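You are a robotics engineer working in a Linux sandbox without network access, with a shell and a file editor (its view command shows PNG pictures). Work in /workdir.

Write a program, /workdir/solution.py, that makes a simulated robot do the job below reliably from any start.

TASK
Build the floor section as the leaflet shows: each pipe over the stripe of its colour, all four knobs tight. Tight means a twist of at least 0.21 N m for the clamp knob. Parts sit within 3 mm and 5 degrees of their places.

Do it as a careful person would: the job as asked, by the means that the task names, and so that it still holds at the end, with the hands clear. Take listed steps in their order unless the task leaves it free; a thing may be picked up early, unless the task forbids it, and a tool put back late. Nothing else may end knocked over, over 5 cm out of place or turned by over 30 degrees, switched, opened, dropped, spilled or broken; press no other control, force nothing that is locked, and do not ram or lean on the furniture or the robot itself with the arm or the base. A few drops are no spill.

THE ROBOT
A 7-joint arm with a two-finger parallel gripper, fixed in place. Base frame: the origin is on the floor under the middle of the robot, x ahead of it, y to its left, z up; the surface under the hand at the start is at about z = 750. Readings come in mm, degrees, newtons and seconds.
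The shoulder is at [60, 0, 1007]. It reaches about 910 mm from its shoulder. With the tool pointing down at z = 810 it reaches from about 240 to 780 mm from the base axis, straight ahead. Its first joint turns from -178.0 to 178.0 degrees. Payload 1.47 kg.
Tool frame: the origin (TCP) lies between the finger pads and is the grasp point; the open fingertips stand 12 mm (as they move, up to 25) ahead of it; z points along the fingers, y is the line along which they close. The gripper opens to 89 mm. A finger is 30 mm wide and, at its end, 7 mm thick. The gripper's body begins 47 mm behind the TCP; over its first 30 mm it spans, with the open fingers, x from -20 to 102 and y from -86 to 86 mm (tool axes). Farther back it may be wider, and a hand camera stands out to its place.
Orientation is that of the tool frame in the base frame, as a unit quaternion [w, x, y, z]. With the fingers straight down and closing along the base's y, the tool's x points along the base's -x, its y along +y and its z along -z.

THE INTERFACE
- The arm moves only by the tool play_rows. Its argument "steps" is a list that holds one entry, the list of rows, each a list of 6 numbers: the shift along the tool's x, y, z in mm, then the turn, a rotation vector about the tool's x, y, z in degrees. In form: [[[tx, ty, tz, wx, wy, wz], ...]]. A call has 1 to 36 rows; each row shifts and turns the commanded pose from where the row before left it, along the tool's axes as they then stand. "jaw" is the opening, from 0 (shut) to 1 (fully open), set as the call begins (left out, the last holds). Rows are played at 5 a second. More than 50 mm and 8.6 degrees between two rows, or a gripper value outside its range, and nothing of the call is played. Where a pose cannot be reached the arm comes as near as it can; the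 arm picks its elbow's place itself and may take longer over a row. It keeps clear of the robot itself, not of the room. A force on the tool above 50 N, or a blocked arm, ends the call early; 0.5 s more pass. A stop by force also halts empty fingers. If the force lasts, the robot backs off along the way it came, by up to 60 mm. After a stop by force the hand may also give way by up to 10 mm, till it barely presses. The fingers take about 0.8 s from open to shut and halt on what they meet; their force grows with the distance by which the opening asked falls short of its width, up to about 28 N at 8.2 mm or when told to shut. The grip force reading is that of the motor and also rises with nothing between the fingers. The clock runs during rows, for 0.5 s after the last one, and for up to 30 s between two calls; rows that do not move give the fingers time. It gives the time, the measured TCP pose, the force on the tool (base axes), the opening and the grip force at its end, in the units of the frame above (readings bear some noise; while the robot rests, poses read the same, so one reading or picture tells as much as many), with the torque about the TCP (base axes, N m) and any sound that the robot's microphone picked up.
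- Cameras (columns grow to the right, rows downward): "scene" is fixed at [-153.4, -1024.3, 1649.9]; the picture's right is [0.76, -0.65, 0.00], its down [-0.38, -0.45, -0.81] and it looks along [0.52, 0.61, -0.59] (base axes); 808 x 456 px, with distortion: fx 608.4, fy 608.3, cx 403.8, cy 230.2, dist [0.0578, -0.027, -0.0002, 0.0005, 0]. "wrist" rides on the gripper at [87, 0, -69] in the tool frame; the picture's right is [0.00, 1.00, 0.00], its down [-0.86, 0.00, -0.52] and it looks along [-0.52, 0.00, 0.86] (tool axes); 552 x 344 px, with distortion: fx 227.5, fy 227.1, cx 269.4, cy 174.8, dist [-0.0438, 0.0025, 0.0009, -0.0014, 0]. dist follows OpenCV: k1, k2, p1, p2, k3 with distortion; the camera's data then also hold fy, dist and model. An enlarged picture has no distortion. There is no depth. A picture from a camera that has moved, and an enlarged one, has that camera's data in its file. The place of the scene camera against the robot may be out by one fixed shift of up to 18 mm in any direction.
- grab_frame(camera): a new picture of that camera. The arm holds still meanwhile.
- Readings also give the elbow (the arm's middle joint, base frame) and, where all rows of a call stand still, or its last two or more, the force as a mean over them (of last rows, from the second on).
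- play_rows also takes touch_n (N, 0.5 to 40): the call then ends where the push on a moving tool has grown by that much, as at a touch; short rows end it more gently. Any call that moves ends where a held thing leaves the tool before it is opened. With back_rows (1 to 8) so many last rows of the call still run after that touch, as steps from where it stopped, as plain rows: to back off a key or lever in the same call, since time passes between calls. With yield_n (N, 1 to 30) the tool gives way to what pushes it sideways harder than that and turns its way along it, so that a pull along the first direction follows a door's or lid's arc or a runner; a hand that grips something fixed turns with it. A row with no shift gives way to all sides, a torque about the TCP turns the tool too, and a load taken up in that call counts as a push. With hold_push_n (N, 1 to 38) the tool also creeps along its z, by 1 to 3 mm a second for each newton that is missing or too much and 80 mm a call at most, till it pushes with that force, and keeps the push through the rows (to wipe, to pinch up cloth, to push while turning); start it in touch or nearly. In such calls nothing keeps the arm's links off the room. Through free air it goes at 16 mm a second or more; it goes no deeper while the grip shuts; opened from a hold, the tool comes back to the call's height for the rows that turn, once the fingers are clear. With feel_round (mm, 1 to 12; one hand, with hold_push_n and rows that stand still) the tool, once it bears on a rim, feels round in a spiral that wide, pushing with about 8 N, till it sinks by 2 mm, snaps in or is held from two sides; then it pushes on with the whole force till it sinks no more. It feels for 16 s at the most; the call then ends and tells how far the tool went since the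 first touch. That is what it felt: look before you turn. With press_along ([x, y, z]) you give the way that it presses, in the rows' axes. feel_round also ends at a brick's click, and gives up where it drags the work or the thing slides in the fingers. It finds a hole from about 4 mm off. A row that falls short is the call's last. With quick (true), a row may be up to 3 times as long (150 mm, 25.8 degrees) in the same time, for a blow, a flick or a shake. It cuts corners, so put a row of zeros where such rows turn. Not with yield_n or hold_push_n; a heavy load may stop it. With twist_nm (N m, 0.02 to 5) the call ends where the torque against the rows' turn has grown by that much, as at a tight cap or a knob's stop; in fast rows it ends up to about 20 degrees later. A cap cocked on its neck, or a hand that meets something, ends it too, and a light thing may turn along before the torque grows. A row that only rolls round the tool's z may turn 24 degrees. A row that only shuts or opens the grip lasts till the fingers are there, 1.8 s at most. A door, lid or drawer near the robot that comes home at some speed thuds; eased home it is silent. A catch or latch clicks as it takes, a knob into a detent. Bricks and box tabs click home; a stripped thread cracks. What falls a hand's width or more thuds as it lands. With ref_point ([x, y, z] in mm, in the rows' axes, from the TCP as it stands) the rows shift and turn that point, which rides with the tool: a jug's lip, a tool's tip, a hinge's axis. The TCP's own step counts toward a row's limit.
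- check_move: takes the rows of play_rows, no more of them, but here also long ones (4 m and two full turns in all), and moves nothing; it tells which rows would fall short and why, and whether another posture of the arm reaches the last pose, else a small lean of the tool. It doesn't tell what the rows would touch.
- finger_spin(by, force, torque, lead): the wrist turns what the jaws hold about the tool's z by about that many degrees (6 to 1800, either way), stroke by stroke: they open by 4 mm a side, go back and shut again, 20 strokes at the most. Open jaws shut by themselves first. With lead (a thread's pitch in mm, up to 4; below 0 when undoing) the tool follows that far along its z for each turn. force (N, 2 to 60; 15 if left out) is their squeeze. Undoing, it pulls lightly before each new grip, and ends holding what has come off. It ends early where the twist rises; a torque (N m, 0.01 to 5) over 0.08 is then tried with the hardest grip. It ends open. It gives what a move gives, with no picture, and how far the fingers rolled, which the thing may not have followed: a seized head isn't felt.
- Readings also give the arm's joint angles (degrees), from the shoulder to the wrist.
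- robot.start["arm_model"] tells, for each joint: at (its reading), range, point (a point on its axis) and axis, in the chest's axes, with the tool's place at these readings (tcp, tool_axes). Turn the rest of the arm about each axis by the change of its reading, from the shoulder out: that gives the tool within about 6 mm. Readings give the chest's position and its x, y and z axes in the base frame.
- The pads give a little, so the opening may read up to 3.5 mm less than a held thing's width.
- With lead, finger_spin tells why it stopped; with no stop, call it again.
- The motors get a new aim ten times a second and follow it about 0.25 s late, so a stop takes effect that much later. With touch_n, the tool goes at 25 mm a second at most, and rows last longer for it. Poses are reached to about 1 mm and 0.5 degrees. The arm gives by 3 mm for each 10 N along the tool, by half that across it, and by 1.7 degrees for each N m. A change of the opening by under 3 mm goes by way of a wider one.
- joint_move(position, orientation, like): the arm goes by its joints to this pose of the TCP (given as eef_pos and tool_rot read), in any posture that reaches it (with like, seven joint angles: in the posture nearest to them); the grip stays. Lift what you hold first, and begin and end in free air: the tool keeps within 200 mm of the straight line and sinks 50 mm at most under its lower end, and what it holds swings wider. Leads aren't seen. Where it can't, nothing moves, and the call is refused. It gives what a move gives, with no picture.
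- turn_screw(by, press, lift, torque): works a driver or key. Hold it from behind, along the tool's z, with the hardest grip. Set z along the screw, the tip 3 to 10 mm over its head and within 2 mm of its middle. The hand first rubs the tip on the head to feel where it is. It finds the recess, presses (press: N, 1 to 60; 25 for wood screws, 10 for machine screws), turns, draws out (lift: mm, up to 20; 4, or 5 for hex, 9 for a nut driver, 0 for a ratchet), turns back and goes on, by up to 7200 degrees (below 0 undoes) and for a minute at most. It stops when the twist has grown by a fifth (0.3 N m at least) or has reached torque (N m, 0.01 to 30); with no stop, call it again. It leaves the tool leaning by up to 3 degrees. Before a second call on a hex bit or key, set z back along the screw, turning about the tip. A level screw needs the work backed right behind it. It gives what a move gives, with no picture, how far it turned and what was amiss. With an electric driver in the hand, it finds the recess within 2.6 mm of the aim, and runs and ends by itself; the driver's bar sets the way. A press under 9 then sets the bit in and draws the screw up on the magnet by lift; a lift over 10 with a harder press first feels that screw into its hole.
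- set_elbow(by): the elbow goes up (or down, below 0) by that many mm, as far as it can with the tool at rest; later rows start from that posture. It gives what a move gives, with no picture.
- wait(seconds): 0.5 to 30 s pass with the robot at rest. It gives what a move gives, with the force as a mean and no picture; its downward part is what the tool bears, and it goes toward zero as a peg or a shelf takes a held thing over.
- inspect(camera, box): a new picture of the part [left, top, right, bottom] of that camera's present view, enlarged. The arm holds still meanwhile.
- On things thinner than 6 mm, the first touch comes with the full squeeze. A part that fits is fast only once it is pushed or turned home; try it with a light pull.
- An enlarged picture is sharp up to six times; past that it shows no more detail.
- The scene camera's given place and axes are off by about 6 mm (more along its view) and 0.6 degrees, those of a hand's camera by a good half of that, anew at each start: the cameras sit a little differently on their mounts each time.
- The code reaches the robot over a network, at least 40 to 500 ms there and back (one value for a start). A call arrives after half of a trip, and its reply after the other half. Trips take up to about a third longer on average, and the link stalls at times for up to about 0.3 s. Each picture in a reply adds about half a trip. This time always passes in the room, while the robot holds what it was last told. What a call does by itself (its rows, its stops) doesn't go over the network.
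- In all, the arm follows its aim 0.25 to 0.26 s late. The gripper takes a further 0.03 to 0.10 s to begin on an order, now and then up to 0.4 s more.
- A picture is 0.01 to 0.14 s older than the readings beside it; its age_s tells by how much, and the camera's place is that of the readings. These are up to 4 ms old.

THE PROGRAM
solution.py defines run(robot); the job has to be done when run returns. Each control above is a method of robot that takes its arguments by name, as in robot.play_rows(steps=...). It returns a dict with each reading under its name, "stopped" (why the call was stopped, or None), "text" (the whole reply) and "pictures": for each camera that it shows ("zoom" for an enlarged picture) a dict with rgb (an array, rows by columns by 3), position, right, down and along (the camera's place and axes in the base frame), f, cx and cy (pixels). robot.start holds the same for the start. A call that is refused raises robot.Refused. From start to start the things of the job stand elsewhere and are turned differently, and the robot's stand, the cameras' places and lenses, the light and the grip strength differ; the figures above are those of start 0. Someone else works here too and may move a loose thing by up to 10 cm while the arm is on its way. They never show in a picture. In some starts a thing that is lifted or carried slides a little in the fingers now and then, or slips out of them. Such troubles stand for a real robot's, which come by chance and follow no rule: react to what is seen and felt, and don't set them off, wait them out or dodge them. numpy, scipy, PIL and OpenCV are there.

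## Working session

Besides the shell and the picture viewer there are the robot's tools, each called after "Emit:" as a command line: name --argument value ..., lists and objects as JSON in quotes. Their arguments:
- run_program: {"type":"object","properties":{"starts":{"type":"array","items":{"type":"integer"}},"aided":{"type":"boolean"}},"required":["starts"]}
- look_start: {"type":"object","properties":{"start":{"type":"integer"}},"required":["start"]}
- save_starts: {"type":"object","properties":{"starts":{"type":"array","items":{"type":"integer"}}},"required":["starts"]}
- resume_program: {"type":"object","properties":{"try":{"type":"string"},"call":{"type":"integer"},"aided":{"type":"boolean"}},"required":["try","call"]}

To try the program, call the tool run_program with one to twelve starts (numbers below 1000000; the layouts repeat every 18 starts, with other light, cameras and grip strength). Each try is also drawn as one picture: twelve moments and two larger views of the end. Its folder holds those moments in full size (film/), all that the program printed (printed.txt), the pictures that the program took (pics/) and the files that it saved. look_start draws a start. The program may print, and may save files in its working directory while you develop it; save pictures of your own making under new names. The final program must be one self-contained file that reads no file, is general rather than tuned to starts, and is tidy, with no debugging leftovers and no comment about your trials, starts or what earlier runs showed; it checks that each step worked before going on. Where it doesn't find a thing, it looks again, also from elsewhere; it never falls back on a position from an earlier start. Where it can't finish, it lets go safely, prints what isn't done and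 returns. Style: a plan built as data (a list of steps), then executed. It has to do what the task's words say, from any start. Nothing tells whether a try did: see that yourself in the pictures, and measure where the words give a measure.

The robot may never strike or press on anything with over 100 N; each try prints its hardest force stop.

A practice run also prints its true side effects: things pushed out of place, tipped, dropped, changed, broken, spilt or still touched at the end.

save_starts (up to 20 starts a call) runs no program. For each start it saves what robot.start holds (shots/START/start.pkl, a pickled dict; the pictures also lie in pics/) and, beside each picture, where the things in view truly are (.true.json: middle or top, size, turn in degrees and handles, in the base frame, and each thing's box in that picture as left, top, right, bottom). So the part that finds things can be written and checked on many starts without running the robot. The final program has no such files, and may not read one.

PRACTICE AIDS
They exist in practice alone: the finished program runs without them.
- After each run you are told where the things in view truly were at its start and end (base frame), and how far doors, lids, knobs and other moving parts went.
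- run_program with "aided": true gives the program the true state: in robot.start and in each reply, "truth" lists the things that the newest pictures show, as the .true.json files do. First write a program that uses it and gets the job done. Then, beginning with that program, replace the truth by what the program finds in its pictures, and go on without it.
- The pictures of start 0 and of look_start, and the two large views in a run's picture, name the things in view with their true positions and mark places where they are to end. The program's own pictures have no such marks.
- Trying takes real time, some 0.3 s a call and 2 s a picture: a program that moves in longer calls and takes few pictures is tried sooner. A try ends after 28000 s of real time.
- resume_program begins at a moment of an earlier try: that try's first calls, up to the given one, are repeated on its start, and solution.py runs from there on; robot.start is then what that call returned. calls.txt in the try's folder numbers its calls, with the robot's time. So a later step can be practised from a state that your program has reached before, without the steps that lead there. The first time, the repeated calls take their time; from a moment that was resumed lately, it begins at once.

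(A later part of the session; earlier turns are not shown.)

```bash
cd /workdir && export OMP_NUM_THREADS=1 OPENBLAS_NUM_THREADS=1; (timeout 550 python3 exp/off.py dry 0 1 2 3 4 5 6 7 > /tmp/a.txt 2>&1 & timeout 550 python3 exp/off.py dry 8 9 10 11 14 15 16 > /tmp/b.txt 2>&1; wait); cat /tmp/a.txt /tmp/b.txt
```

```text
0: d0 d0 d1 d0 d3t20 d0 j0 j0 j[room-bat0 [ 515 -256]>[580 220]]0 r2 b3 g2 g2 g[S7t30 [ 646 -545]>[ 520 -460]]2 b1 b1 k0 k0 k0 k0 6s
1: d0 d0 d3t-10 d1 d0 d0 jFAILroom-bat[array([ 416., -303.])]0 j0 j0 r2 b3 g2 g2 g6t10 b1 b5o90 k2 k0 k0 k[S4t-20 [205  58]>[420 220]]0 13s
2: d0 d0 d1 d0 d0 d0 j0 j1 j0 r2 b3 g2 g2 g[room-bat4o-90 [ 395 -149]>[ 480 -360]]6t10 b1 b1 k2 k0 k0 k[S3t20 [602 522]>[520 460]]0 7s
3: d0 d0 d1 d2 d0 d8t50 j0 j0 j2t10 r3t-10 b3 g2 g2 g2 b1 b4n k0 k0 k0 k0 5s
4: d0 d0 d0 d0 d0 d0 j0 j0 jFAILS[] r4t-20 b6n g2 g1 g2 b1 b4o-25 k0 k0 k0 k0 5s
5: d0 d2 d0 d0 d0 d0 j0 j0 j0 r2 b3 g2 g4t10 g[S5t30 [ 732 -267]>[ 580 -380]]2 b1 b1 k0 k0 k0 k[S4t30 [743 419]>[560 280]]0 7s
6: d0 d3t-10 d1 d0 d0 d0 j0 j0 j0 r3t-10 b3 g2 g2 g4 b1 b1 k0 k0 k0 k[S2t10 [642 411]>[480 420]]0 6s
7: d0 d0 d0 d1 d2 d0 j1 j0 j[room-bat3n [ 416 -205]>[440 340]]4t20 r3t-10 b4 g2 g2 g[S5t10 [ 722 -273]>[ 600 -340]](noroute)2 b1 b1 k2 k0 k0 k0 8s
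8: d1 d0 d0 d0 d0 d0 j0 j0 j0 r2 b3 g4t10 g4 g4 b3o25 b1 k0 k0 k0 k0 4s
9: d0 d0 d0 d0 d3t20 d7t40 j0 j0 j[room-bat5o90 [401 -48]>[460 520]]FAILS[] r2 b3 g2 g2 g2 b1 b1 k0 k0 k0 k0 6s
10: d0 d0 d0 d0 d0 d2t10 j0 j3t20 j5t30 r2 b3 g4t10 g2 g2 b1 b1 k0 k0 k0 k0 3s
11: d0 d0 d0 d0 d0 d4t30 j0 j0 j[room-bat0 [ 447 -106]>[520 460]]FAILS[] r2 b3 g2 g2 g[S5t10 [ 780 -164]>[ 700 -160]]2 b1 b1 k0 k0 k0 k[S2t10 [478 591]>[480 420]]0 6s
14: d0 d0 d0 d0 d0 d0 j0 j0 j0 r3t-10 b3 g2 g1 g4t10 b3o25 b1 k0 k0 k0 k0 4s
15: d0 d0 d3t10 d0 d0 d10t50 j0 j0 j[room-bat0 [ 370 -154]>[480 340]]FAILS[] r[S3 [246  76]>[440 500]]2 b[S3 [292  80]>[440 500]]3 g2 g2 g2 b1 b1 k0 k0 k0 k0 9s
16: d0 d0 d1 d0 d0 d[S1 [359 250]>[400 440]]10t50 j0 jFAILS[] jFAILS[] r2 b3 g2 g2 g[S6t20 [ 713 -394]>[ 580 -400]]2 b1 b4o-25 k0 k0 k0 k0 8s
```

```bash
cd /workdir && ls -la . src exp && wc -l src/*.py && cat src/00_head.py src/10_arm.py
```

```text
.:
total 108
drwxr-xr-x  9 agent agent  4096 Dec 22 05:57 .
drwxr-xr-x 22 root  root   4096 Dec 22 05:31 ..
drwxr-xr-x  2 agent agent  4096 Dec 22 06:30 __pycache__
drwxr-xr-x  2 agent agent  4096 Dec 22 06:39 exp
drwxr-xr-x  2 agent agent  4096 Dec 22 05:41 pics
drwxr-xr-x 27 agent agent  4096 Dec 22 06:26 runs
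drwxr-xr-x 20 agent agent  4096 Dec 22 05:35 shots
-rw-r--r--  1 agent agent 69940 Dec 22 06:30 solution.py
drwxr-xr-x  2 agent agent  4096 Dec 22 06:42 src
drwxr-xr-x  3 agent agent  4096 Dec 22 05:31 start0

exp:
total 156
drwxr-xr-x 2 agent agent 4096 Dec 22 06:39 .
drwxr-xr-x 9 agent agent 4096 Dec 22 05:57 ..
-rw-r--r-- 1 agent agent 2119 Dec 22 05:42 ba1.py
-rw-r--r-- 1 agent agent   80 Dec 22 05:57 build.sh
-rw-r--r-- 1 agent agent 3752 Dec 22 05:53 cal.pkl
-rw-r--r-- 1 agent agent 1678 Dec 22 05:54 det.py
-rw-r--r-- 1 agent agent 2277 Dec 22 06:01 dev.py
-rw-r--r-- 1 agent agent  601 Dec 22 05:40 e1.py
-rw-r--r-- 1 agent agent 1168 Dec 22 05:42 e2.py
-rw-r--r-- 1 agent agent 1157 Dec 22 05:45 e3.py
-rw-r--r-- 1 agent agent 1548 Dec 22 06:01 e4.py
-rw-r--r-- 1 agent agent 3121 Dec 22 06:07 e5.py
-rw-r--r-- 1 agent agent  913 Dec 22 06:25 e6.py
-rw-r--r-- 1 agent agent  694 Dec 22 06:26 ik1.py
-rw-r--r-- 1 agent agent  799 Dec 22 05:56 leaf.py
-rw-r--r-- 1 agent agent 4407 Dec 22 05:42 lib0.py
-rw-r--r-- 1 agent agent 1921 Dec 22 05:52 meas.py
-rw-r--r-- 1 agent agent  512 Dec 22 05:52 meas2.py
-rw-r--r-- 1 agent agent 1523 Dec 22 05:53 meas3.py
-rw-r--r-- 1 agent agent  646 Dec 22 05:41 mont.py
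-rw-r--r-- 1 agent agent 4493 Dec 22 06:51 off.py
-rw-r--r-- 1 agent agent 3773 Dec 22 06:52 scene0.pkl
-rw-r--r-- 1 agent agent 3950 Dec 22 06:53 scene1.pkl
-rw-r--r-- 1 agent agent 3950 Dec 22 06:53 scene10.pkl
-rw-r--r-- 1 agent agent 3786 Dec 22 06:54 scene11.pkl
-rw-r--r-- 1 agent agent 3773 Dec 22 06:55 scene14.pkl
-rw-r--r-- 1 agent agent 3786 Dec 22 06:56 scene15.pkl
-rw-r--r-- 1 agent agent 3622 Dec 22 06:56 scene16.pkl
-rw-r--r-- 1 agent agent 3950 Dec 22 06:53 scene2.pkl
-rw-r--r-- 1 agent agent 3950 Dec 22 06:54 scene3.pkl
-rw-r--r-- 1 agent agent 3609 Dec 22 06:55 scene4.pkl
-rw-r--r-- 1 agent agent 3773 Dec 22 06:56 scene5.pkl
-rw-r--r-- 1 agent agent 3950 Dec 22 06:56 scene6.pkl
-rw-r--r-- 1 agent agent 3950 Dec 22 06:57 scene7.pkl
-rw-r--r-- 1 agent agent 3950 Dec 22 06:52 scene8.pkl
-rw-r--r-- 1 agent agent 3786 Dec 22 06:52 scene9.pkl
-rw-r--r-- 1 agent agent 1254 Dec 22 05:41 vis0.py

src:
total 96
drwxr-xr-x 2 agent agent  4096 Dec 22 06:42 .
drwxr-xr-x 9 agent agent  4096 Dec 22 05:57 ..
-rw-r--r-- 1 agent agent  4456 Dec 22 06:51 00_head.py
-rw-r--r-- 1 agent agent  7620 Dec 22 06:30 10_arm.py
-rw-r--r-- 1 agent agent 11355 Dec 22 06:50 20_vision.py
-rw-r--r-- 1 agent agent  5326 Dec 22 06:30 30_parts.py
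-rw-r--r-- 1 agent agent 10280 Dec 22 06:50 35_find.py
-rw-r--r-- 1 agent agent 13040 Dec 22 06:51 40_scene.py
-rw-r--r-- 1 agent agent 11479 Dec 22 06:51 50_rig.py
-rw-r--r-- 1 agent agent 10140 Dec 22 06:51 60_build.py
  138 src/00_head.py
  163 src/10_arm.py
  224 src/20_vision.py
  115 src/30_parts.py
  190 src/35_find.py
  241 src/40_scene.py
  218 src/50_rig.py
  235 src/60_build.py
 1524 total
"""Builds the floor section: dowels, joists, pipes, guards, battens and clamp knobs.

The hand camera is calibrated on the stripes of the base, the table is surveyed, and a plan
(a list of steps, one for each part) is built and carried out. Lengths are mm, angles degrees.
"""
import copy
import functools
import itertools
import math
from dataclasses import dataclass, field

import cv2
import numpy as np
from scipy.optimize import least_squares
from scipy.spatial import ConvexHull
from scipy.spatial.transform import Rotation

UP = np.array([0.0, 0.0, 1.0])


class Trouble(Exception):
    """An attempt went wrong; the message says what was seen or felt."""


# ----------------------------------------------------------------------------- geometry

def frame(position=(0, 0, 0), rotation=np.eye(3)):
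    result = np.eye(4)
    result[:3, :3], result[:3, 3] = rotation, position
    return result


def turn(vector):
    """The rotation matrix of a rotation vector in degrees."""
    return cv2.Rodrigues(np.radians(np.asarray(vector, float)))[0]


def turn_of(rotation):
    return Rotation.from_matrix(rotation).as_rotvec(degrees=True)


def level(position, yaw=0.0):
    return frame(position, turn([0, 0, yaw]))


def pointing(heading, tilt=0.0):
    """Tool axes: fingers down, camera toward `heading`, leaning by `tilt` toward the camera."""
    return turn([0, 0, heading]) @ np.diag([1.0, -1.0, -1.0]) @ turn([0, tilt, 0])


def shifted(pose, vector):
    return frame(pose[:3, 3] + vector, pose[:3, :3])


def apply(pose, points):
    return np.asarray(points, float) @ pose[:3, :3].T + pose[:3, 3]


def inverse(pose):
    return frame(-pose[:3, 3] @ pose[:3, :3], pose[:3, :3].T)


def yaw_of(pose):
    return math.degrees(math.atan2(pose[1, 0], pose[0, 0]))


def wrap(angle, period=360.0):
    return (angle + period / 2) % period - period / 2


def length(vector):
    return float(np.linalg.norm(vector))


def unit(vectors):
    return vectors / np.maximum(np.linalg.norm(vectors, axis=-1, keepdims=True), 1e-9)


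def apart(a, b):
    """The horizontal distance between two poses."""
    return length(a[:2, 3] - b[:2, 3])


def corners(low, high):
    return np.array(list(itertools.product(*zip(low, high))), float)


def ring(radius, z, middle=(0, 0), count=24):
    """A closed anticlockwise circle."""
    angle = np.linspace(0, 2 * math.pi, count + 1)
    return np.c_[middle[0] + radius * np.cos(angle), middle[1] + radius * np.sin(angle), 0 * angle + z]


def rectangle(x0, x1, y0, y1, z):
    """A closed anticlockwise rectangle."""
    return np.array([[x0, y0, z], [x1, y0, z], [x1, y1, z], [x0, y1, z], [x0, y0, z]], float)


def shell(low, high, spacing):
    """Points all over the faces of a block."""
    lines = [np.linspace(a, b, math.ceil((b - a) / spacing) + 1) for a, b in zip(low, high)]
    grid = np.stack(np.meshgrid(*lines), axis=-1).reshape(-1, 3)
    return grid[((grid == low) | (grid == high)).any(axis=1)]


class Box:
    """A solid block, from `low` to `high` in the axes of `pose`."""

    def __init__(self, pose, low, high):
        self.pose = pose @ frame(np.add(low, high) / 2)
        self.half = np.subtract(high, low) / 2
        self.corners = apply(pose, corners(low, high))
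        self.low, self.high = self.corners.min(axis=0), self.corners.max(axis=0)

    def distance(self, points):
        """Signed distances of points from the surface."""
        out = np.abs(apply(inverse(self.pose), points)) - self.half
        return np.linalg.norm(np.maximum(out, 0), axis=-1) + np.minimum(out.max(axis=-1), 0)

    def hides(self, eye, points):
        back = inverse(self.pose)
        start = apply(back, eye)
        ray = apply(back, points) - start + 1e-9
        one, two = (-self.half - start) / ray, (self.half - start) / ray
        enter, leave = np.minimum(one, two).max(axis=-1), np.maximum(one, two).min(axis=-1)
        return (enter < leave) & (enter < 0.99) & (leave > 0)



def clearance(points, boxes, most=25.0):
    """How far each point is from the nearest of the boxes, up to `most`."""
    least = np.full(len(points), float(most))
    low, high = points.min(axis=0) - most, points.max(axis=0) + most
    for box in boxes:
        if (box.low < high).all() and (box.high > low).all():
            near = ((points > box.low - most) & (points < box.high + most)).all(axis=1)
            least[near] = np.minimum(least[near], box.distance(points[near]))
    return least

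# ----------------------------------------------------------------------------- the arm

FULL_OPENING = 89.0


def tip_length(opening):
    """How far the fingertips stand ahead of the TCP; the fingers swing on 55 mm links."""
    sine = 0.645 - (FULL_OPENING - opening) / 110
    return 12 + 55 * (math.sqrt(1 - sine * sine) - 0.764)


def finger_blocks(opening):
    """The fingers and their links as blocks (low corner, high corner) in tool axes, the tips first."""
    gap, tip = opening / 2, tip_length(opening)
    finger = [(10, 7, 4, 0), (15, 7, 42, 3.5), (10, 13.5, 42, 12), (17, 19, 75, 39), (8, 33, 62, 48), (8, 42, 100, 60)]
    return [((-x, min(s * gap, s * (gap + y)), tip - top), (x, max(s * gap, s * (gap + y)), tip - foot))
            for x, y, top, foot in finger for s in (-1, 1)]


BODY_BLOCKS = [((-21, -51, -80), (21, 51, -47)), ((-38, -51, -150), (38, 51, -77)), ((-57, -19, -120), (-30, 19, -77)),
               ((72, -19, -105), (108, 19, -58)), ((30, -9, -140), (80, 9, -85)), ((-46, -46, -300), (46, 46, -150))]


@functools.cache
def hand_points(opening):
    """Points on the fingertips, and points on the rest of the hand."""
    fingers = finger_blocks(opening)
    return (np.vstack([shell(*block, 4) for block in fingers[:6]]),
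            np.vstack([shell(*block, 10) for block in fingers[6:] + BODY_BLOCKS[:-1]] + [shell(*BODY_BLOCKS[-1], 20)]))


class Chain:
    """The kinematics of the arm, with the elbow kept up."""

    def __init__(self, start):
        model = start["arm_model"]
        chest = frame(start["chest position"], np.transpose(start["chest axes"]))
        self.zero, self.limits = np.array(model["at"]), np.array(model["range"]) + [3, -3]
        self.points = apply(chest, model["point"])
        self.axes = unit(np.array(model["axis"]) @ chest[:3, :3].T)
        self.tool = chest @ frame(model["tcp"], Rotation.from_matrix(np.transpose(model["tool_axes"])).as_matrix())
        self.shoulder = self.points[0]

    def forward(self, joints):
        """The tool's pose, and a point and the axis of each joint."""
        moved, points, axes = np.eye(4), np.zeros((7, 3)), np.zeros((7, 3))
        for i in range(7):
            points[i], axes[i] = apply(moved, self.points[i]), moved[:3, :3] @ self.axes[i]
            rotation = turn(axes[i] * (joints[i] - self.zero[i]))
            moved = frame(points[i] - rotation @ points[i], rotation) @ moved
        return moved @ self.tool, points, axes

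    def bearing(self, point):
        return math.degrees(math.atan2(point[1] - self.shoulder[1], point[0] - self.shoulder[0]))

    def radius(self, point):
        return length(point[:2] - self.shoulder[:2])

    def polar(self, pose):
        """Radius, bearing, height, heading against the bearing, and the two angles of lean."""
        bearing = self.bearing(pose[:3, 3])
        local = turn([0, 0, -bearing]) @ pose[:3, :3]
        lean = unit(np.cross(local[:, 2], UP)) * math.degrees(math.acos(min(1, -local[2, 2])))
        return np.r_[self.radius(pose[:3, 3]), bearing, pose[2, 3], yaw_of(turn(-lean) @ local), lean[:2]]

    def from_polar(self, polar):
        radius, bearing, z, heading, *lean = polar
        return level([*self.shoulder[:2], z], bearing) @ frame([radius, 0, 0], turn([*lean, 0]) @ pointing(heading))

    def solve(self, pose, seed=None):
        """Joint angles that reach the pose with some room to spare, or None."""
        wrist = apply(pose, [0, 0, -247])
        if length(wrist - self.shoulder) > 730:
            return None
        if seed is None:
            bearing = self.bearing(wrist)
            seed = [bearing, 5, 0, 100, 0, 70, -self.polar(pose)[3]]
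        joints = np.array(seed, float)
        for _ in range(30):
            now, points, axes = self.forward(joints)
            error = np.r_[(pose[:3, 3] - now[:3, 3]) / 5, turn_of(pose[:3, :3] @ now[:3, :3].T), -0.05 * joints[2]]
            if np.abs(error[:6]).max() < 0.1:
                return joints if length(points[4] - self.shoulder) < 642 else None
            slope = np.vstack([np.radians(np.cross(axes, now[:3, 3] - points).T) / 5, axes.T, 0.05 * np.eye(7)[2]])
            step = np.linalg.solve(slope.T @ slope + 1e-3 * np.eye(7), slope.T @ error)
            joints = np.clip(joints + step * min(1, 25 / np.abs(step).max()), *self.limits.T)
        return None


def between(start, goal, stride, swing=8.0):
    """Poses on the straight way to the goal, at most `stride` mm and `swing` degrees apart."""
    shift, rotation = goal[:3, 3] - start[:3, 3], turn_of(goal[:3, :3] @ start[:3, :3].T)
    count = max(1, math.ceil(length(shift) / stride), math.ceil(length(rotation) / swing))
    return [frame(start[:3, 3] + shift * i / count, turn(rotation * i / count) @ start[:3, :3])
            for i in range(1, count + 1)]


def nearest_on(path, pose):
    """The pose on a path of rows that lies nearest to the given one."""
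    poses = [point for a, b in zip(path, path[1:]) for point in [a, *between(a, b, 0.1)]]
    return min(poses, key=lambda point: length(point[:3, 3] - pose[:3, 3]))


class Arm:
    """Plays rows between absolute poses, and keeps the latest readings."""

    def __init__(self, robot):
        self.robot, self.chain = robot, Chain(robot.start)
        self.read(robot.start)
        self.aim = self.pose  # the commanded pose, from which rows count
        self.aim_known = True

    def read(self, reply):
        w, x, y, z = reply["tool_rot"]
        self.pose = frame(reply["eef_pos"], Rotation.from_quat([x, y, z, w]).as_matrix())
        self.joints, self.opening = np.array(reply["joint angles"]), reply["opening"]
        self.force = np.array(reply.get("mean force", reply["force"]))
        self.stopped, self.text = reply["stopped"], reply["text"]

    @staticmethod
    def rows(path):
        steps = [inverse(a) @ b for a, b in zip(path, path[1:])]
        return [[round(float(value), 4) for value in np.r_[step[:3, 3], turn_of(step[:3, :3])]] for step in steps]

    def play(self, poses, opening=None, **options):
        """Plays the poses as rows. True if nothing stopped them."""
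        if opening is not None:
            options["jaw"] = opening / FULL_OPENING
        for first in range(0, len(poses), 36):
            path = [self.aim, *poses[first:first + 36]]
            self.read(self.robot.play_rows(steps=[self.rows(path)], **options))
            if "row's line" in self.text:
                self.aim = nearest_on(path, self.pose)
            elif self.stopped or "hold_push_n" in options:
                self.aim, self.aim_known = self.pose, False
            else:
                self.aim = path[-1]
            if self.stopped:
                return False
        return True

    def move(self, goal, stride=45.0, **options):
        return self.play(between(self.aim, goal, stride), **options)

    def grip(self, opening):
        self.play([self.aim], opening)

    def spin(self, **options):
        self.read(self.robot.finger_spin(**options))
        self.aim, self.aim_known = self.pose, False

    def jump(self, goal):
        """Goes by the joints, into the posture with the elbow up; the aim is then known again."""
        joints = self.chain.solve(goal)
        if joints is None:
            return
        x, y, z, w = Rotation.from_matrix(goal[:3, :3]).as_quat()
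        try:
            self.read(self.robot.joint_move(position=goal[:3, 3].tolist(), orientation=[w, x, y, z], like=joints.tolist()))
        except self.robot.Refused:
            return
        self.aim, self.aim_known = (self.pose, False) if self.stopped else (goal, True)
```

```bash
cd /workdir && cat src/20_vision.py src/30_parts.py
```

```text
# ----------------------------------------------------------------------------- seeing

# Tints: weights on log red, green and blue, by which a part stands out from what is behind it.
LIGHT = np.array([0.4, 0.4, 0.2])
PALE = np.array([1.0, 0.0, 0.0])
GREEN = np.array([0.0, 1.0, 0.0])
WOODY = np.array([1.0, 0.0, -1.0])
RUDDY = np.array([1.0, -1.0, 0.0]) * 1.5
BLUISH = -WOODY
GAMMA = 2.0
FAINT = 0.05  # the least step in tint that counts as an edge


def sample(image, spots):
    """The image at the spots (..., n, 2); NaN outside it."""
    grid = spots.reshape(-1, spots.shape[-2], 2).astype(np.float32)
    parts = [cv2.remap(image, grid[i:i + 30000], None, cv2.INTER_LINEAR, borderValue=(np.nan,) * 4)
             for i in range(0, len(grid), 30000)]
    return np.concatenate(parts).reshape(spots.shape[:-1] + image.shape[2:])


class View:
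    """An undistorted picture, with the place of its camera."""

    def __init__(self, picture, mount_error):
        axes = np.c_[picture["right"], picture["down"], picture["along"]]
        self.given = frame(picture["position"], Rotation.from_matrix(axes).as_matrix())
        self.focal, self.centre = picture["f"], np.array([picture["cx"], picture["cy"]])
        self.image = cv2.GaussianBlur((picture["rgb"].astype(np.float32) + 12) ** GAMMA, (0, 0), 0.6)
        self.correct(mount_error)

    def correct(self, mount_error):
        self.camera = self.given @ frame(mount_error[:3], turn(mount_error[3:]))
        self.eye = self.camera[:3, 3]

    def project(self, points):
        seen = (points - self.eye) @ self.camera[:3, :3]
        return seen[..., :2] / np.maximum(seen[..., 2:], 1.0) * self.focal + self.centre

    def ground(self, spots, z):
        """Where the rays through the spots meet the level z."""
        flat = (np.asarray(spots, float) - self.centre) / self.focal
        rays = np.concatenate([flat, np.ones_like(flat[..., :1])], axis=-1) @ self.camera[:3, :3].T
        return self.eye + rays * (z - self.eye[2]) / np.minimum(rays[..., 2:], -0.05)

    def scale(self, point):
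        """Pixels for each mm at that point."""
        return self.focal / max((point - self.eye) @ self.camera[:3, 2], 1.0)

    def colour(self, points):
        """The log colour at the points."""
        return np.log(sample(self.image, self.project(np.atleast_2d(points)))) / GAMMA

    def brightness(self):
        return np.nanpercentile(np.log(self.image[::4, ::4]) @ LIGHT, 70) / GAMMA

    def shows(self, point):
        return bool(np.isfinite(self.colour(point)).all())

    def blank(self, points):
        """Ignores what lies behind the convex body with these corners."""
        mask = np.zeros(self.image.shape[:2], np.uint8)
        cv2.fillConvexPoly(mask, cv2.convexHull(np.round(self.project(points)).astype(np.int32)), 1)
        self.image[mask > 0] = np.nan


class Look:
    """How a part shows in pictures: a convex silhouette, and lines on faces that look up.

    A line is (corners, tint, crease): the part is the stronger in `tint` on the line's left, or in
    `crease` where the side face under the line is in view. With `either`, any step counts.
    """

    def __init__(self, lines=(), body=None, tint=None, either=False, spacing=4.0):
        self.lines, self.body, self.tint, self.either, self.spacing = list(lines), body, tint, either, spacing
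        rows = [np.r_[a + (b - a) * t, np.cross(unit(b - a), UP), tint, crease]
                for path, tint, crease in lines for a, b in zip(path, path[1:]) for t in self.steps(a, b)]
        self.marks = np.reshape(rows, (-1, 4, 3))

    def anywhere(self):
        """The same look, for a part in front of things of any colour."""
        look = copy.copy(self)
        look.either = True
        return look

    def steps(self, a, b):
        count = max(1, round(length(b - a) / self.spacing))
        return (np.arange(count) + 0.5) / count

    def edges(self, view, pose):
        """Edge points in the part's axes, their outward normals in the picture, and their tints."""
        points, outward, tints, creases = self.marks.transpose(1, 0, 2)
        toward = apply(inverse(pose), view.eye) - points
        tints = np.where(((toward * outward).sum(axis=1) > 0.12 * np.abs(toward[:, 2]))[:, None], creases, tints)
        spots = view.project(apply(pose, points))
        along = unit(view.project(apply(pose, points + np.cross(UP, outward))) - spots)
        facing = toward[:, 2] > 0
        found = [(points[facing], (along[:, ::-1] * [-1, 1])[facing], tints[facing])]
        if self.body is not None:
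            spots = view.project(apply(pose, self.body))
            order = cv2.convexHull(spots.astype(np.float32), returnPoints=False).ravel()
            scale = view.scale(pose[:3, 3])
            sides = np.roll(spots[order], -1, axis=0) - spots[order]
            lengths = np.linalg.norm(sides, axis=1) / scale
            count = int(np.clip(lengths.sum() / self.spacing, 24, 160))
            reach = np.r_[0, np.cumsum(np.minimum(lengths, 0.14 * lengths.sum()))]  # so that the ends of a long thing count too
            at = np.interp((np.arange(count) + 0.5) / count * reach[-1], reach, np.arange(len(reach)))
            side, share = at.astype(int), (at % 1)[:, None]
            points = self.body[order[side]] * (1 - share) + self.body[np.roll(order, -1)[side]] * share
            found.append((points, unit(sides[side])[:, ::-1] * [1, -1], np.tile(self.tint, (count, 1))))
        return [np.concatenate(column) for column in zip(*found)]

    def visible(self, view, pose, screens):
        points, normals, tints = self.edges(view, pose)
        world = apply(pose, points)
        keep = np.ones(len(points), bool)
        for box in screens:
            keep &= ~box.hides(view.eye, world)
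        return points[keep], normals[keep], tints[keep]

    def contrast(self, view, spots, normals, tints, width, profile=False):
        """The relative step in tint across each edge; along a profile, one brightness serves for all."""
        inner, outer = sample(view.image, spots - normals * width), sample(view.image, spots + normals * width)
        mean = (inner + outer) / 2
        step = (inner - outer) / (mean.mean(axis=0) if profile else mean) / GAMMA
        return np.sqrt((step ** 2).mean(axis=-1)) if self.either else (step * tints).sum(axis=-1)


def nudged(pose, twist, axes=np.eye(3)):
    """The pose shifted and turned about its own middle, along the given axes."""
    return frame(pose[:3, 3] + axes @ twist[:3], turn(axes @ twist[3:]) @ pose[:3, :3])


def sweep(views, look, pose, twists, width, axes=np.eye(3), screens=()):
    """How well the edges of the part fit at each of the twists of the pose, `width` mm being forgiven."""
    rotations = Rotation.from_rotvec(twists[:, 3:] @ axes.T, degrees=True).as_matrix() @ pose[:3, :3]
    places = pose[:3, 3] + twists[:, :3] @ axes.T
    total, count = np.zeros(len(twists)), np.zeros(len(twists))
    for view in views:
        points, normals, tints = look.visible(view, pose, screens)
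        if len(points):
            spots = view.project(points @ rotations.transpose(0, 2, 1) + places[:, None])
            step = look.contrast(view, spots, normals, tints, max(1.2, width * view.scale(pose[:3, 3])))
            total += np.nansum(step / (np.abs(step) + 3 * FAINT), axis=1)
            count += np.isfinite(step).sum(axis=1)
    return total / np.maximum(count, max(0.6 * count.max(), 1))


def lattice(spans, steps):
    """All twists within the spans, so many steps apart."""
    ranges = [np.arange(-round(span / step), round(span / step) + 1) * step for span, step in zip(spans, steps)]
    return np.stack(np.meshgrid(*ranges, indexing="ij"), axis=-1).reshape(-1, 6).astype(float)


def trace(view, look, pose, reach, screens=()):
    """Finds the part's edges within `reach` mm of where they are expected.

    Gives the points, their normals, the spots found and whether each edge was there at all.
    """
    points, normals, tints = look.visible(view, pose, screens)
    if not len(points):
        return points, normals, normals, np.zeros(0, bool)
    scale = view.scale(pose[:3, 3])
    reach, width = max(reach * scale, 2.0), max(1.0, 0.35 * scale)
    offsets = np.linspace(-reach, reach, 2 * min(math.ceil(2 * reach), 30) + 1)
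    spots = view.project(apply(pose, points))
    step = look.contrast(view, spots + normals * offsets[:, None, None], normals, tints, width, True).T
    seen = np.isfinite(step).all(axis=1)
    step = np.nan_to_num(step)
    best = (step * (1 - 0.4 * (offsets / reach) ** 2)).argmax(axis=1)
    height = step[np.arange(len(step)), best]
    weight = np.maximum(step - 0.7 * height[:, None], 0) * (np.abs(offsets - offsets[best, None]) <= width + 0.6)
    offset = weight @ offsets / np.maximum(weight.sum(axis=1), 1e-9)
    sharp = (height > FAINT) & (np.minimum(step[:, 0], step[:, -1]) < 0.7 * height)
    sharp &= (best > 0) & (best < len(offsets) - 1)
    return points[seen], normals[seen], (spots + normals * offset[:, None])[seen], sharp[seen]


def misfit(view, pose, traced):
    points, normals, spots, sharp = traced
    return ((view.project(apply(pose, points)) - spots) * normals).sum(axis=1)[sharp]


@dataclass
class Fit:
    pose: np.ndarray
    support: float  # the share of the edges in view that were found in their places
    count: int      # how many edge points were in view


def settle(views, look, pose, freedom, reach=2.0, axes=np.eye(3), screens=()):
    """Fits the pose to the edges. `freedom` tells how far it is free along and about each axis."""
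    freedom = np.asarray(freedom, float)
    free = np.flatnonzero(freedom)
    basis, first, amounts = np.diag(freedom)[:, free], pose, np.zeros(len(free))
    scales = [view.scale(pose[:3, 3]) for view in views]
    slack = [max(0.35, 0.6 / scale) * scale for scale in scales]

    def errors(trial, traces):
        moved = nudged(first, basis @ trial, axes)
        return np.concatenate([misfit(view, moved, traced) / give for view, traced, give in zip(views, traces, slack)])

    for near in (reach, (reach + 1) / 2, 1.0):
        traces = [trace(view, look, pose, near, screens) for view in views]
        for _ in range(4):
            now = errors(amounts, traces)
            slope = np.stack([(errors(amounts + 0.01 * e, traces) - now) / 0.01 for e in np.eye(len(free))], axis=1)
            weighted = slope.T / (1 + (now / near) ** 2) ** 2
            amounts -= np.linalg.solve(weighted @ slope + 4 * np.eye(len(free)), weighted @ now + 4 * amounts)
        pose = nudged(first, basis @ amounts, axes)
    count = sum(len(traced[0]) for traced in traces)
    return Fit(pose, float((np.abs(errors(amounts, traces)) < 1.8).sum() / max(count, 1)), count)


def locate(views, look, pose, spans, steps, axes=np.eye(3), screens=(), freedom=None):
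    """Searches round the pose, then fits the best place."""
    twists = lattice(spans, steps)
    width = max(step for span, step in zip(spans[:3], steps) if span) * 0.7
    scores = [sweep(views, look, pose, some, width, axes, screens) for some in np.array_split(twists, len(twists) // 4000 + 1)]
    best = twists[np.concatenate(scores).argmax()]
    return settle(views, look, nudged(pose, best, axes), spans if freedom is None else freedom,
                  max(1.5, 1.5 * width), axes, screens)



# ----------------------------------------------------------------------------- the kit

TABLE = 750.0  # roughly; the true height is felt
BASE_THICKNESS = 26.0
STUD_HEIGHT = 91.0
JOIST_ROWS = (-125.0, 0.0, 125.0)
BATTEN_ROWS = (68.0, -68.0)
STUDS = [(x, y) for y in BATTEN_ROWS for x in (-60.0, 60.0)]
STRIPE_ROWS = (-18.0, 18.0)  # red, blue


def cylinder(radius, half, chamfer=0.0):
    return np.vstack([ring(r, s * z) for r, z in ((radius, half - chamfer), (radius - chamfer, half)) for s in (-1, 1)])


def knob_rim(z, inset=0.0):
    angle = np.radians(np.add.outer(np.arange(0, 360, 60), [-14, -7, 0, 7, 14]).ravel())
    radius = np.tile([15.9, 16.75, 17.0, 16.75, 15.9], 6) - inset
    return np.c_[radius * np.cos(angle), radius * np.sin(angle), 0 * angle + z]


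def stripes(*tints):
    return Look([(rectangle(-100, 100, y - 6, y + 6, 0), tint, tint) for y, tint in zip(STRIPE_ROWS, tints)], spacing=3.0)


STRIPES, COLOURED_STRIPES = stripes(-GREEN, -GREEN), stripes(RUDDY, BLUISH)
BASE_LINES = STRIPES.lines + [(rectangle(-150, 150, -95, 95, 0), WOODY, LIGHT)]
STUD_END = Look(body=cylinder(4, 5, 1), tint=BLUISH, spacing=1.0)
LEAFLET = Look(body=np.array([[x, y, z] for x, z in ((0, 0), (150, 260)) for y in (-210, 210)], float), tint=BLUISH)


@dataclass(eq=False)
class Kind:
    """A kind of part. Its axes: z up as it stands in the section, x along its greatest width."""
    name: str
    size: tuple
    look: Look
    shade: tuple            # (tint, least, most): its colour against the table's
    round: bool = False     # about its z
    depth: float = 12.0     # how far the fingertips reach down its sides
    offsets: tuple = (0,)   # where along it the fingers may take hold, the best first
    entry: float = 18.0     # how far above its seat it first meets the section
    drop: float = 0.0       # how far above its seat it may be let go
    props: tuple = (0.0,)   # how far off the table it may be found

    def box(self, pose, margin=0.0):
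        half = np.divide(self.size, 2) + margin
        return Box(pose, -half, half)

    def turns(self):
        """The turns after which it sits in the same way."""
        yaws = range(0, 360, 15 if self.round else 180)
        flips = (0, 180) if self in (DOWEL, BATTEN) else (0,)
        return [frame(rotation=turn([0, 0, yaw]) @ turn([flip, 0, 0])) for flip in flips for yaw in yaws]


DOWEL = Kind("dowel", (10, 10, 40), Look(body=cylinder(5, 20, 1), tint=WOODY, spacing=2.0), (WOODY, 0.2, 1.2),
             round=True, depth=17, offsets=(11, -11), drop=7)
JOIST = Kind("joist", (186, 38, 63),
             Look([(rectangle(a, b, -19, 19, 31.5), PALE, PALE) for a, b in ((-93, -26.6), (-9.4, 9.4), (26.6, 93))]),
             (WOODY, 0.03, 0.7), depth=28, offsets=(0, 35, -35, 65, -65), entry=22)
RED_PIPE, BLUE_PIPE = (
    Kind(name, (320, 16, 16), Look(body=cylinder(8, 160)[:, ::-1], tint=tint, spacing=3.0), (tint, 0.6, 9),
         offsets=(74, -74, 140, -140), entry=17, props=(8, 0))
    for name, tint in (("red pipe", RUDDY), ("blue pipe", BLUISH)))
GUARD = Kind("guard", (80, 44, 18.5),
             Look([(rectangle(-40, 40, -22, 22, 9.25), LIGHT, LIGHT)], either=True, spacing=3.0), (WOODY, -1, 0.15),
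             depth=5, offsets=(0, 20, -20), entry=17, drop=2.5)
BATTEN = Kind("batten", (300, 50, 18),
              Look([(rectangle(-150, 150, -25, 25, 9), RUDDY, LIGHT)]
                   + [(ring(5.5, 9, (x, 0), 16)[::-1], LIGHT, LIGHT) for x in (-60, 60)], spacing=5.0),
              (RUDDY, 0.2, 1.0), offsets=(0, 25, -25, 90, -90), entry=28)
KNOB = Kind("knob", (33, 33, 22.4),
            Look([(ring(6.3, 11.2, count=20), PALE, PALE), (ring(3.9, 11.2, count=12)[::-1], PALE, PALE)],
                 body=np.vstack([knob_rim(10.8, 1.5), knob_rim(9.3), knob_rim(-0.7), knob_rim(-2.2, 1.5)]),
                 tint=-LIGHT, spacing=2.0), (LIGHT, -9, 9), round=True, entry=10, drop=7.5)
HOLDER = Kind("dowel holder", (185, 34, 23), Look([(rectangle(-92.5, 92.5, -17, 17, 11.5), RUDDY, LIGHT)]), (RUDDY, 0.2, 1.2))
KIT = {JOIST: 3, BATTEN: 2, RED_PIPE: 1, BLUE_PIPE: 1, HOLDER: 1, GUARD: 3, KNOB: 4, DOWEL: 6}


@dataclass(eq=False)
class Part:
    kind: Kind
    pose: np.ndarray
    support: float = 1.0
    missed: list = field(default_factory=list)  # tool poses at which a grip failed

    def box(self, margin=0.0):
        return self.kind.box(self.pose, margin)

    def upright(self):
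        return self.pose[2, 2] > 0.95


@dataclass(eq=False)
class Step:
    """Puts one part of a kind in its seat, a pose in the axes of the base's top face."""
    name: str
    kind: Kind
    seat: np.ndarray


def leaflet_plan():
    """The steps of the leaflet, in its order."""
    holes = [(x, y) for x in JOIST_ROWS for y in (60.0, -60.0)]
    stages = [(DOWEL, [level([x, y, 2]) for x, y in holes]),
              (JOIST, [level([x, 0, 31.5], 90) for x in JOIST_ROWS]),
              (RED_PIPE, [level([0, STRIPE_ROWS[0], 54])]),
              (BLUE_PIPE, [level([0, STRIPE_ROWS[1], 54])]),
              (GUARD, [level([x, 0, 56], 90) for x in JOIST_ROWS]),
              (BATTEN, [level([0, y, 72]) for y in BATTEN_ROWS]),
              (KNOB, [level([x, y, 92.2]) for x, y in STUDS])]
    return [Step(f"{kind.name} {number}", kind, seat) for kind, seats in stages for number, seat in enumerate(seats, 1)]
```

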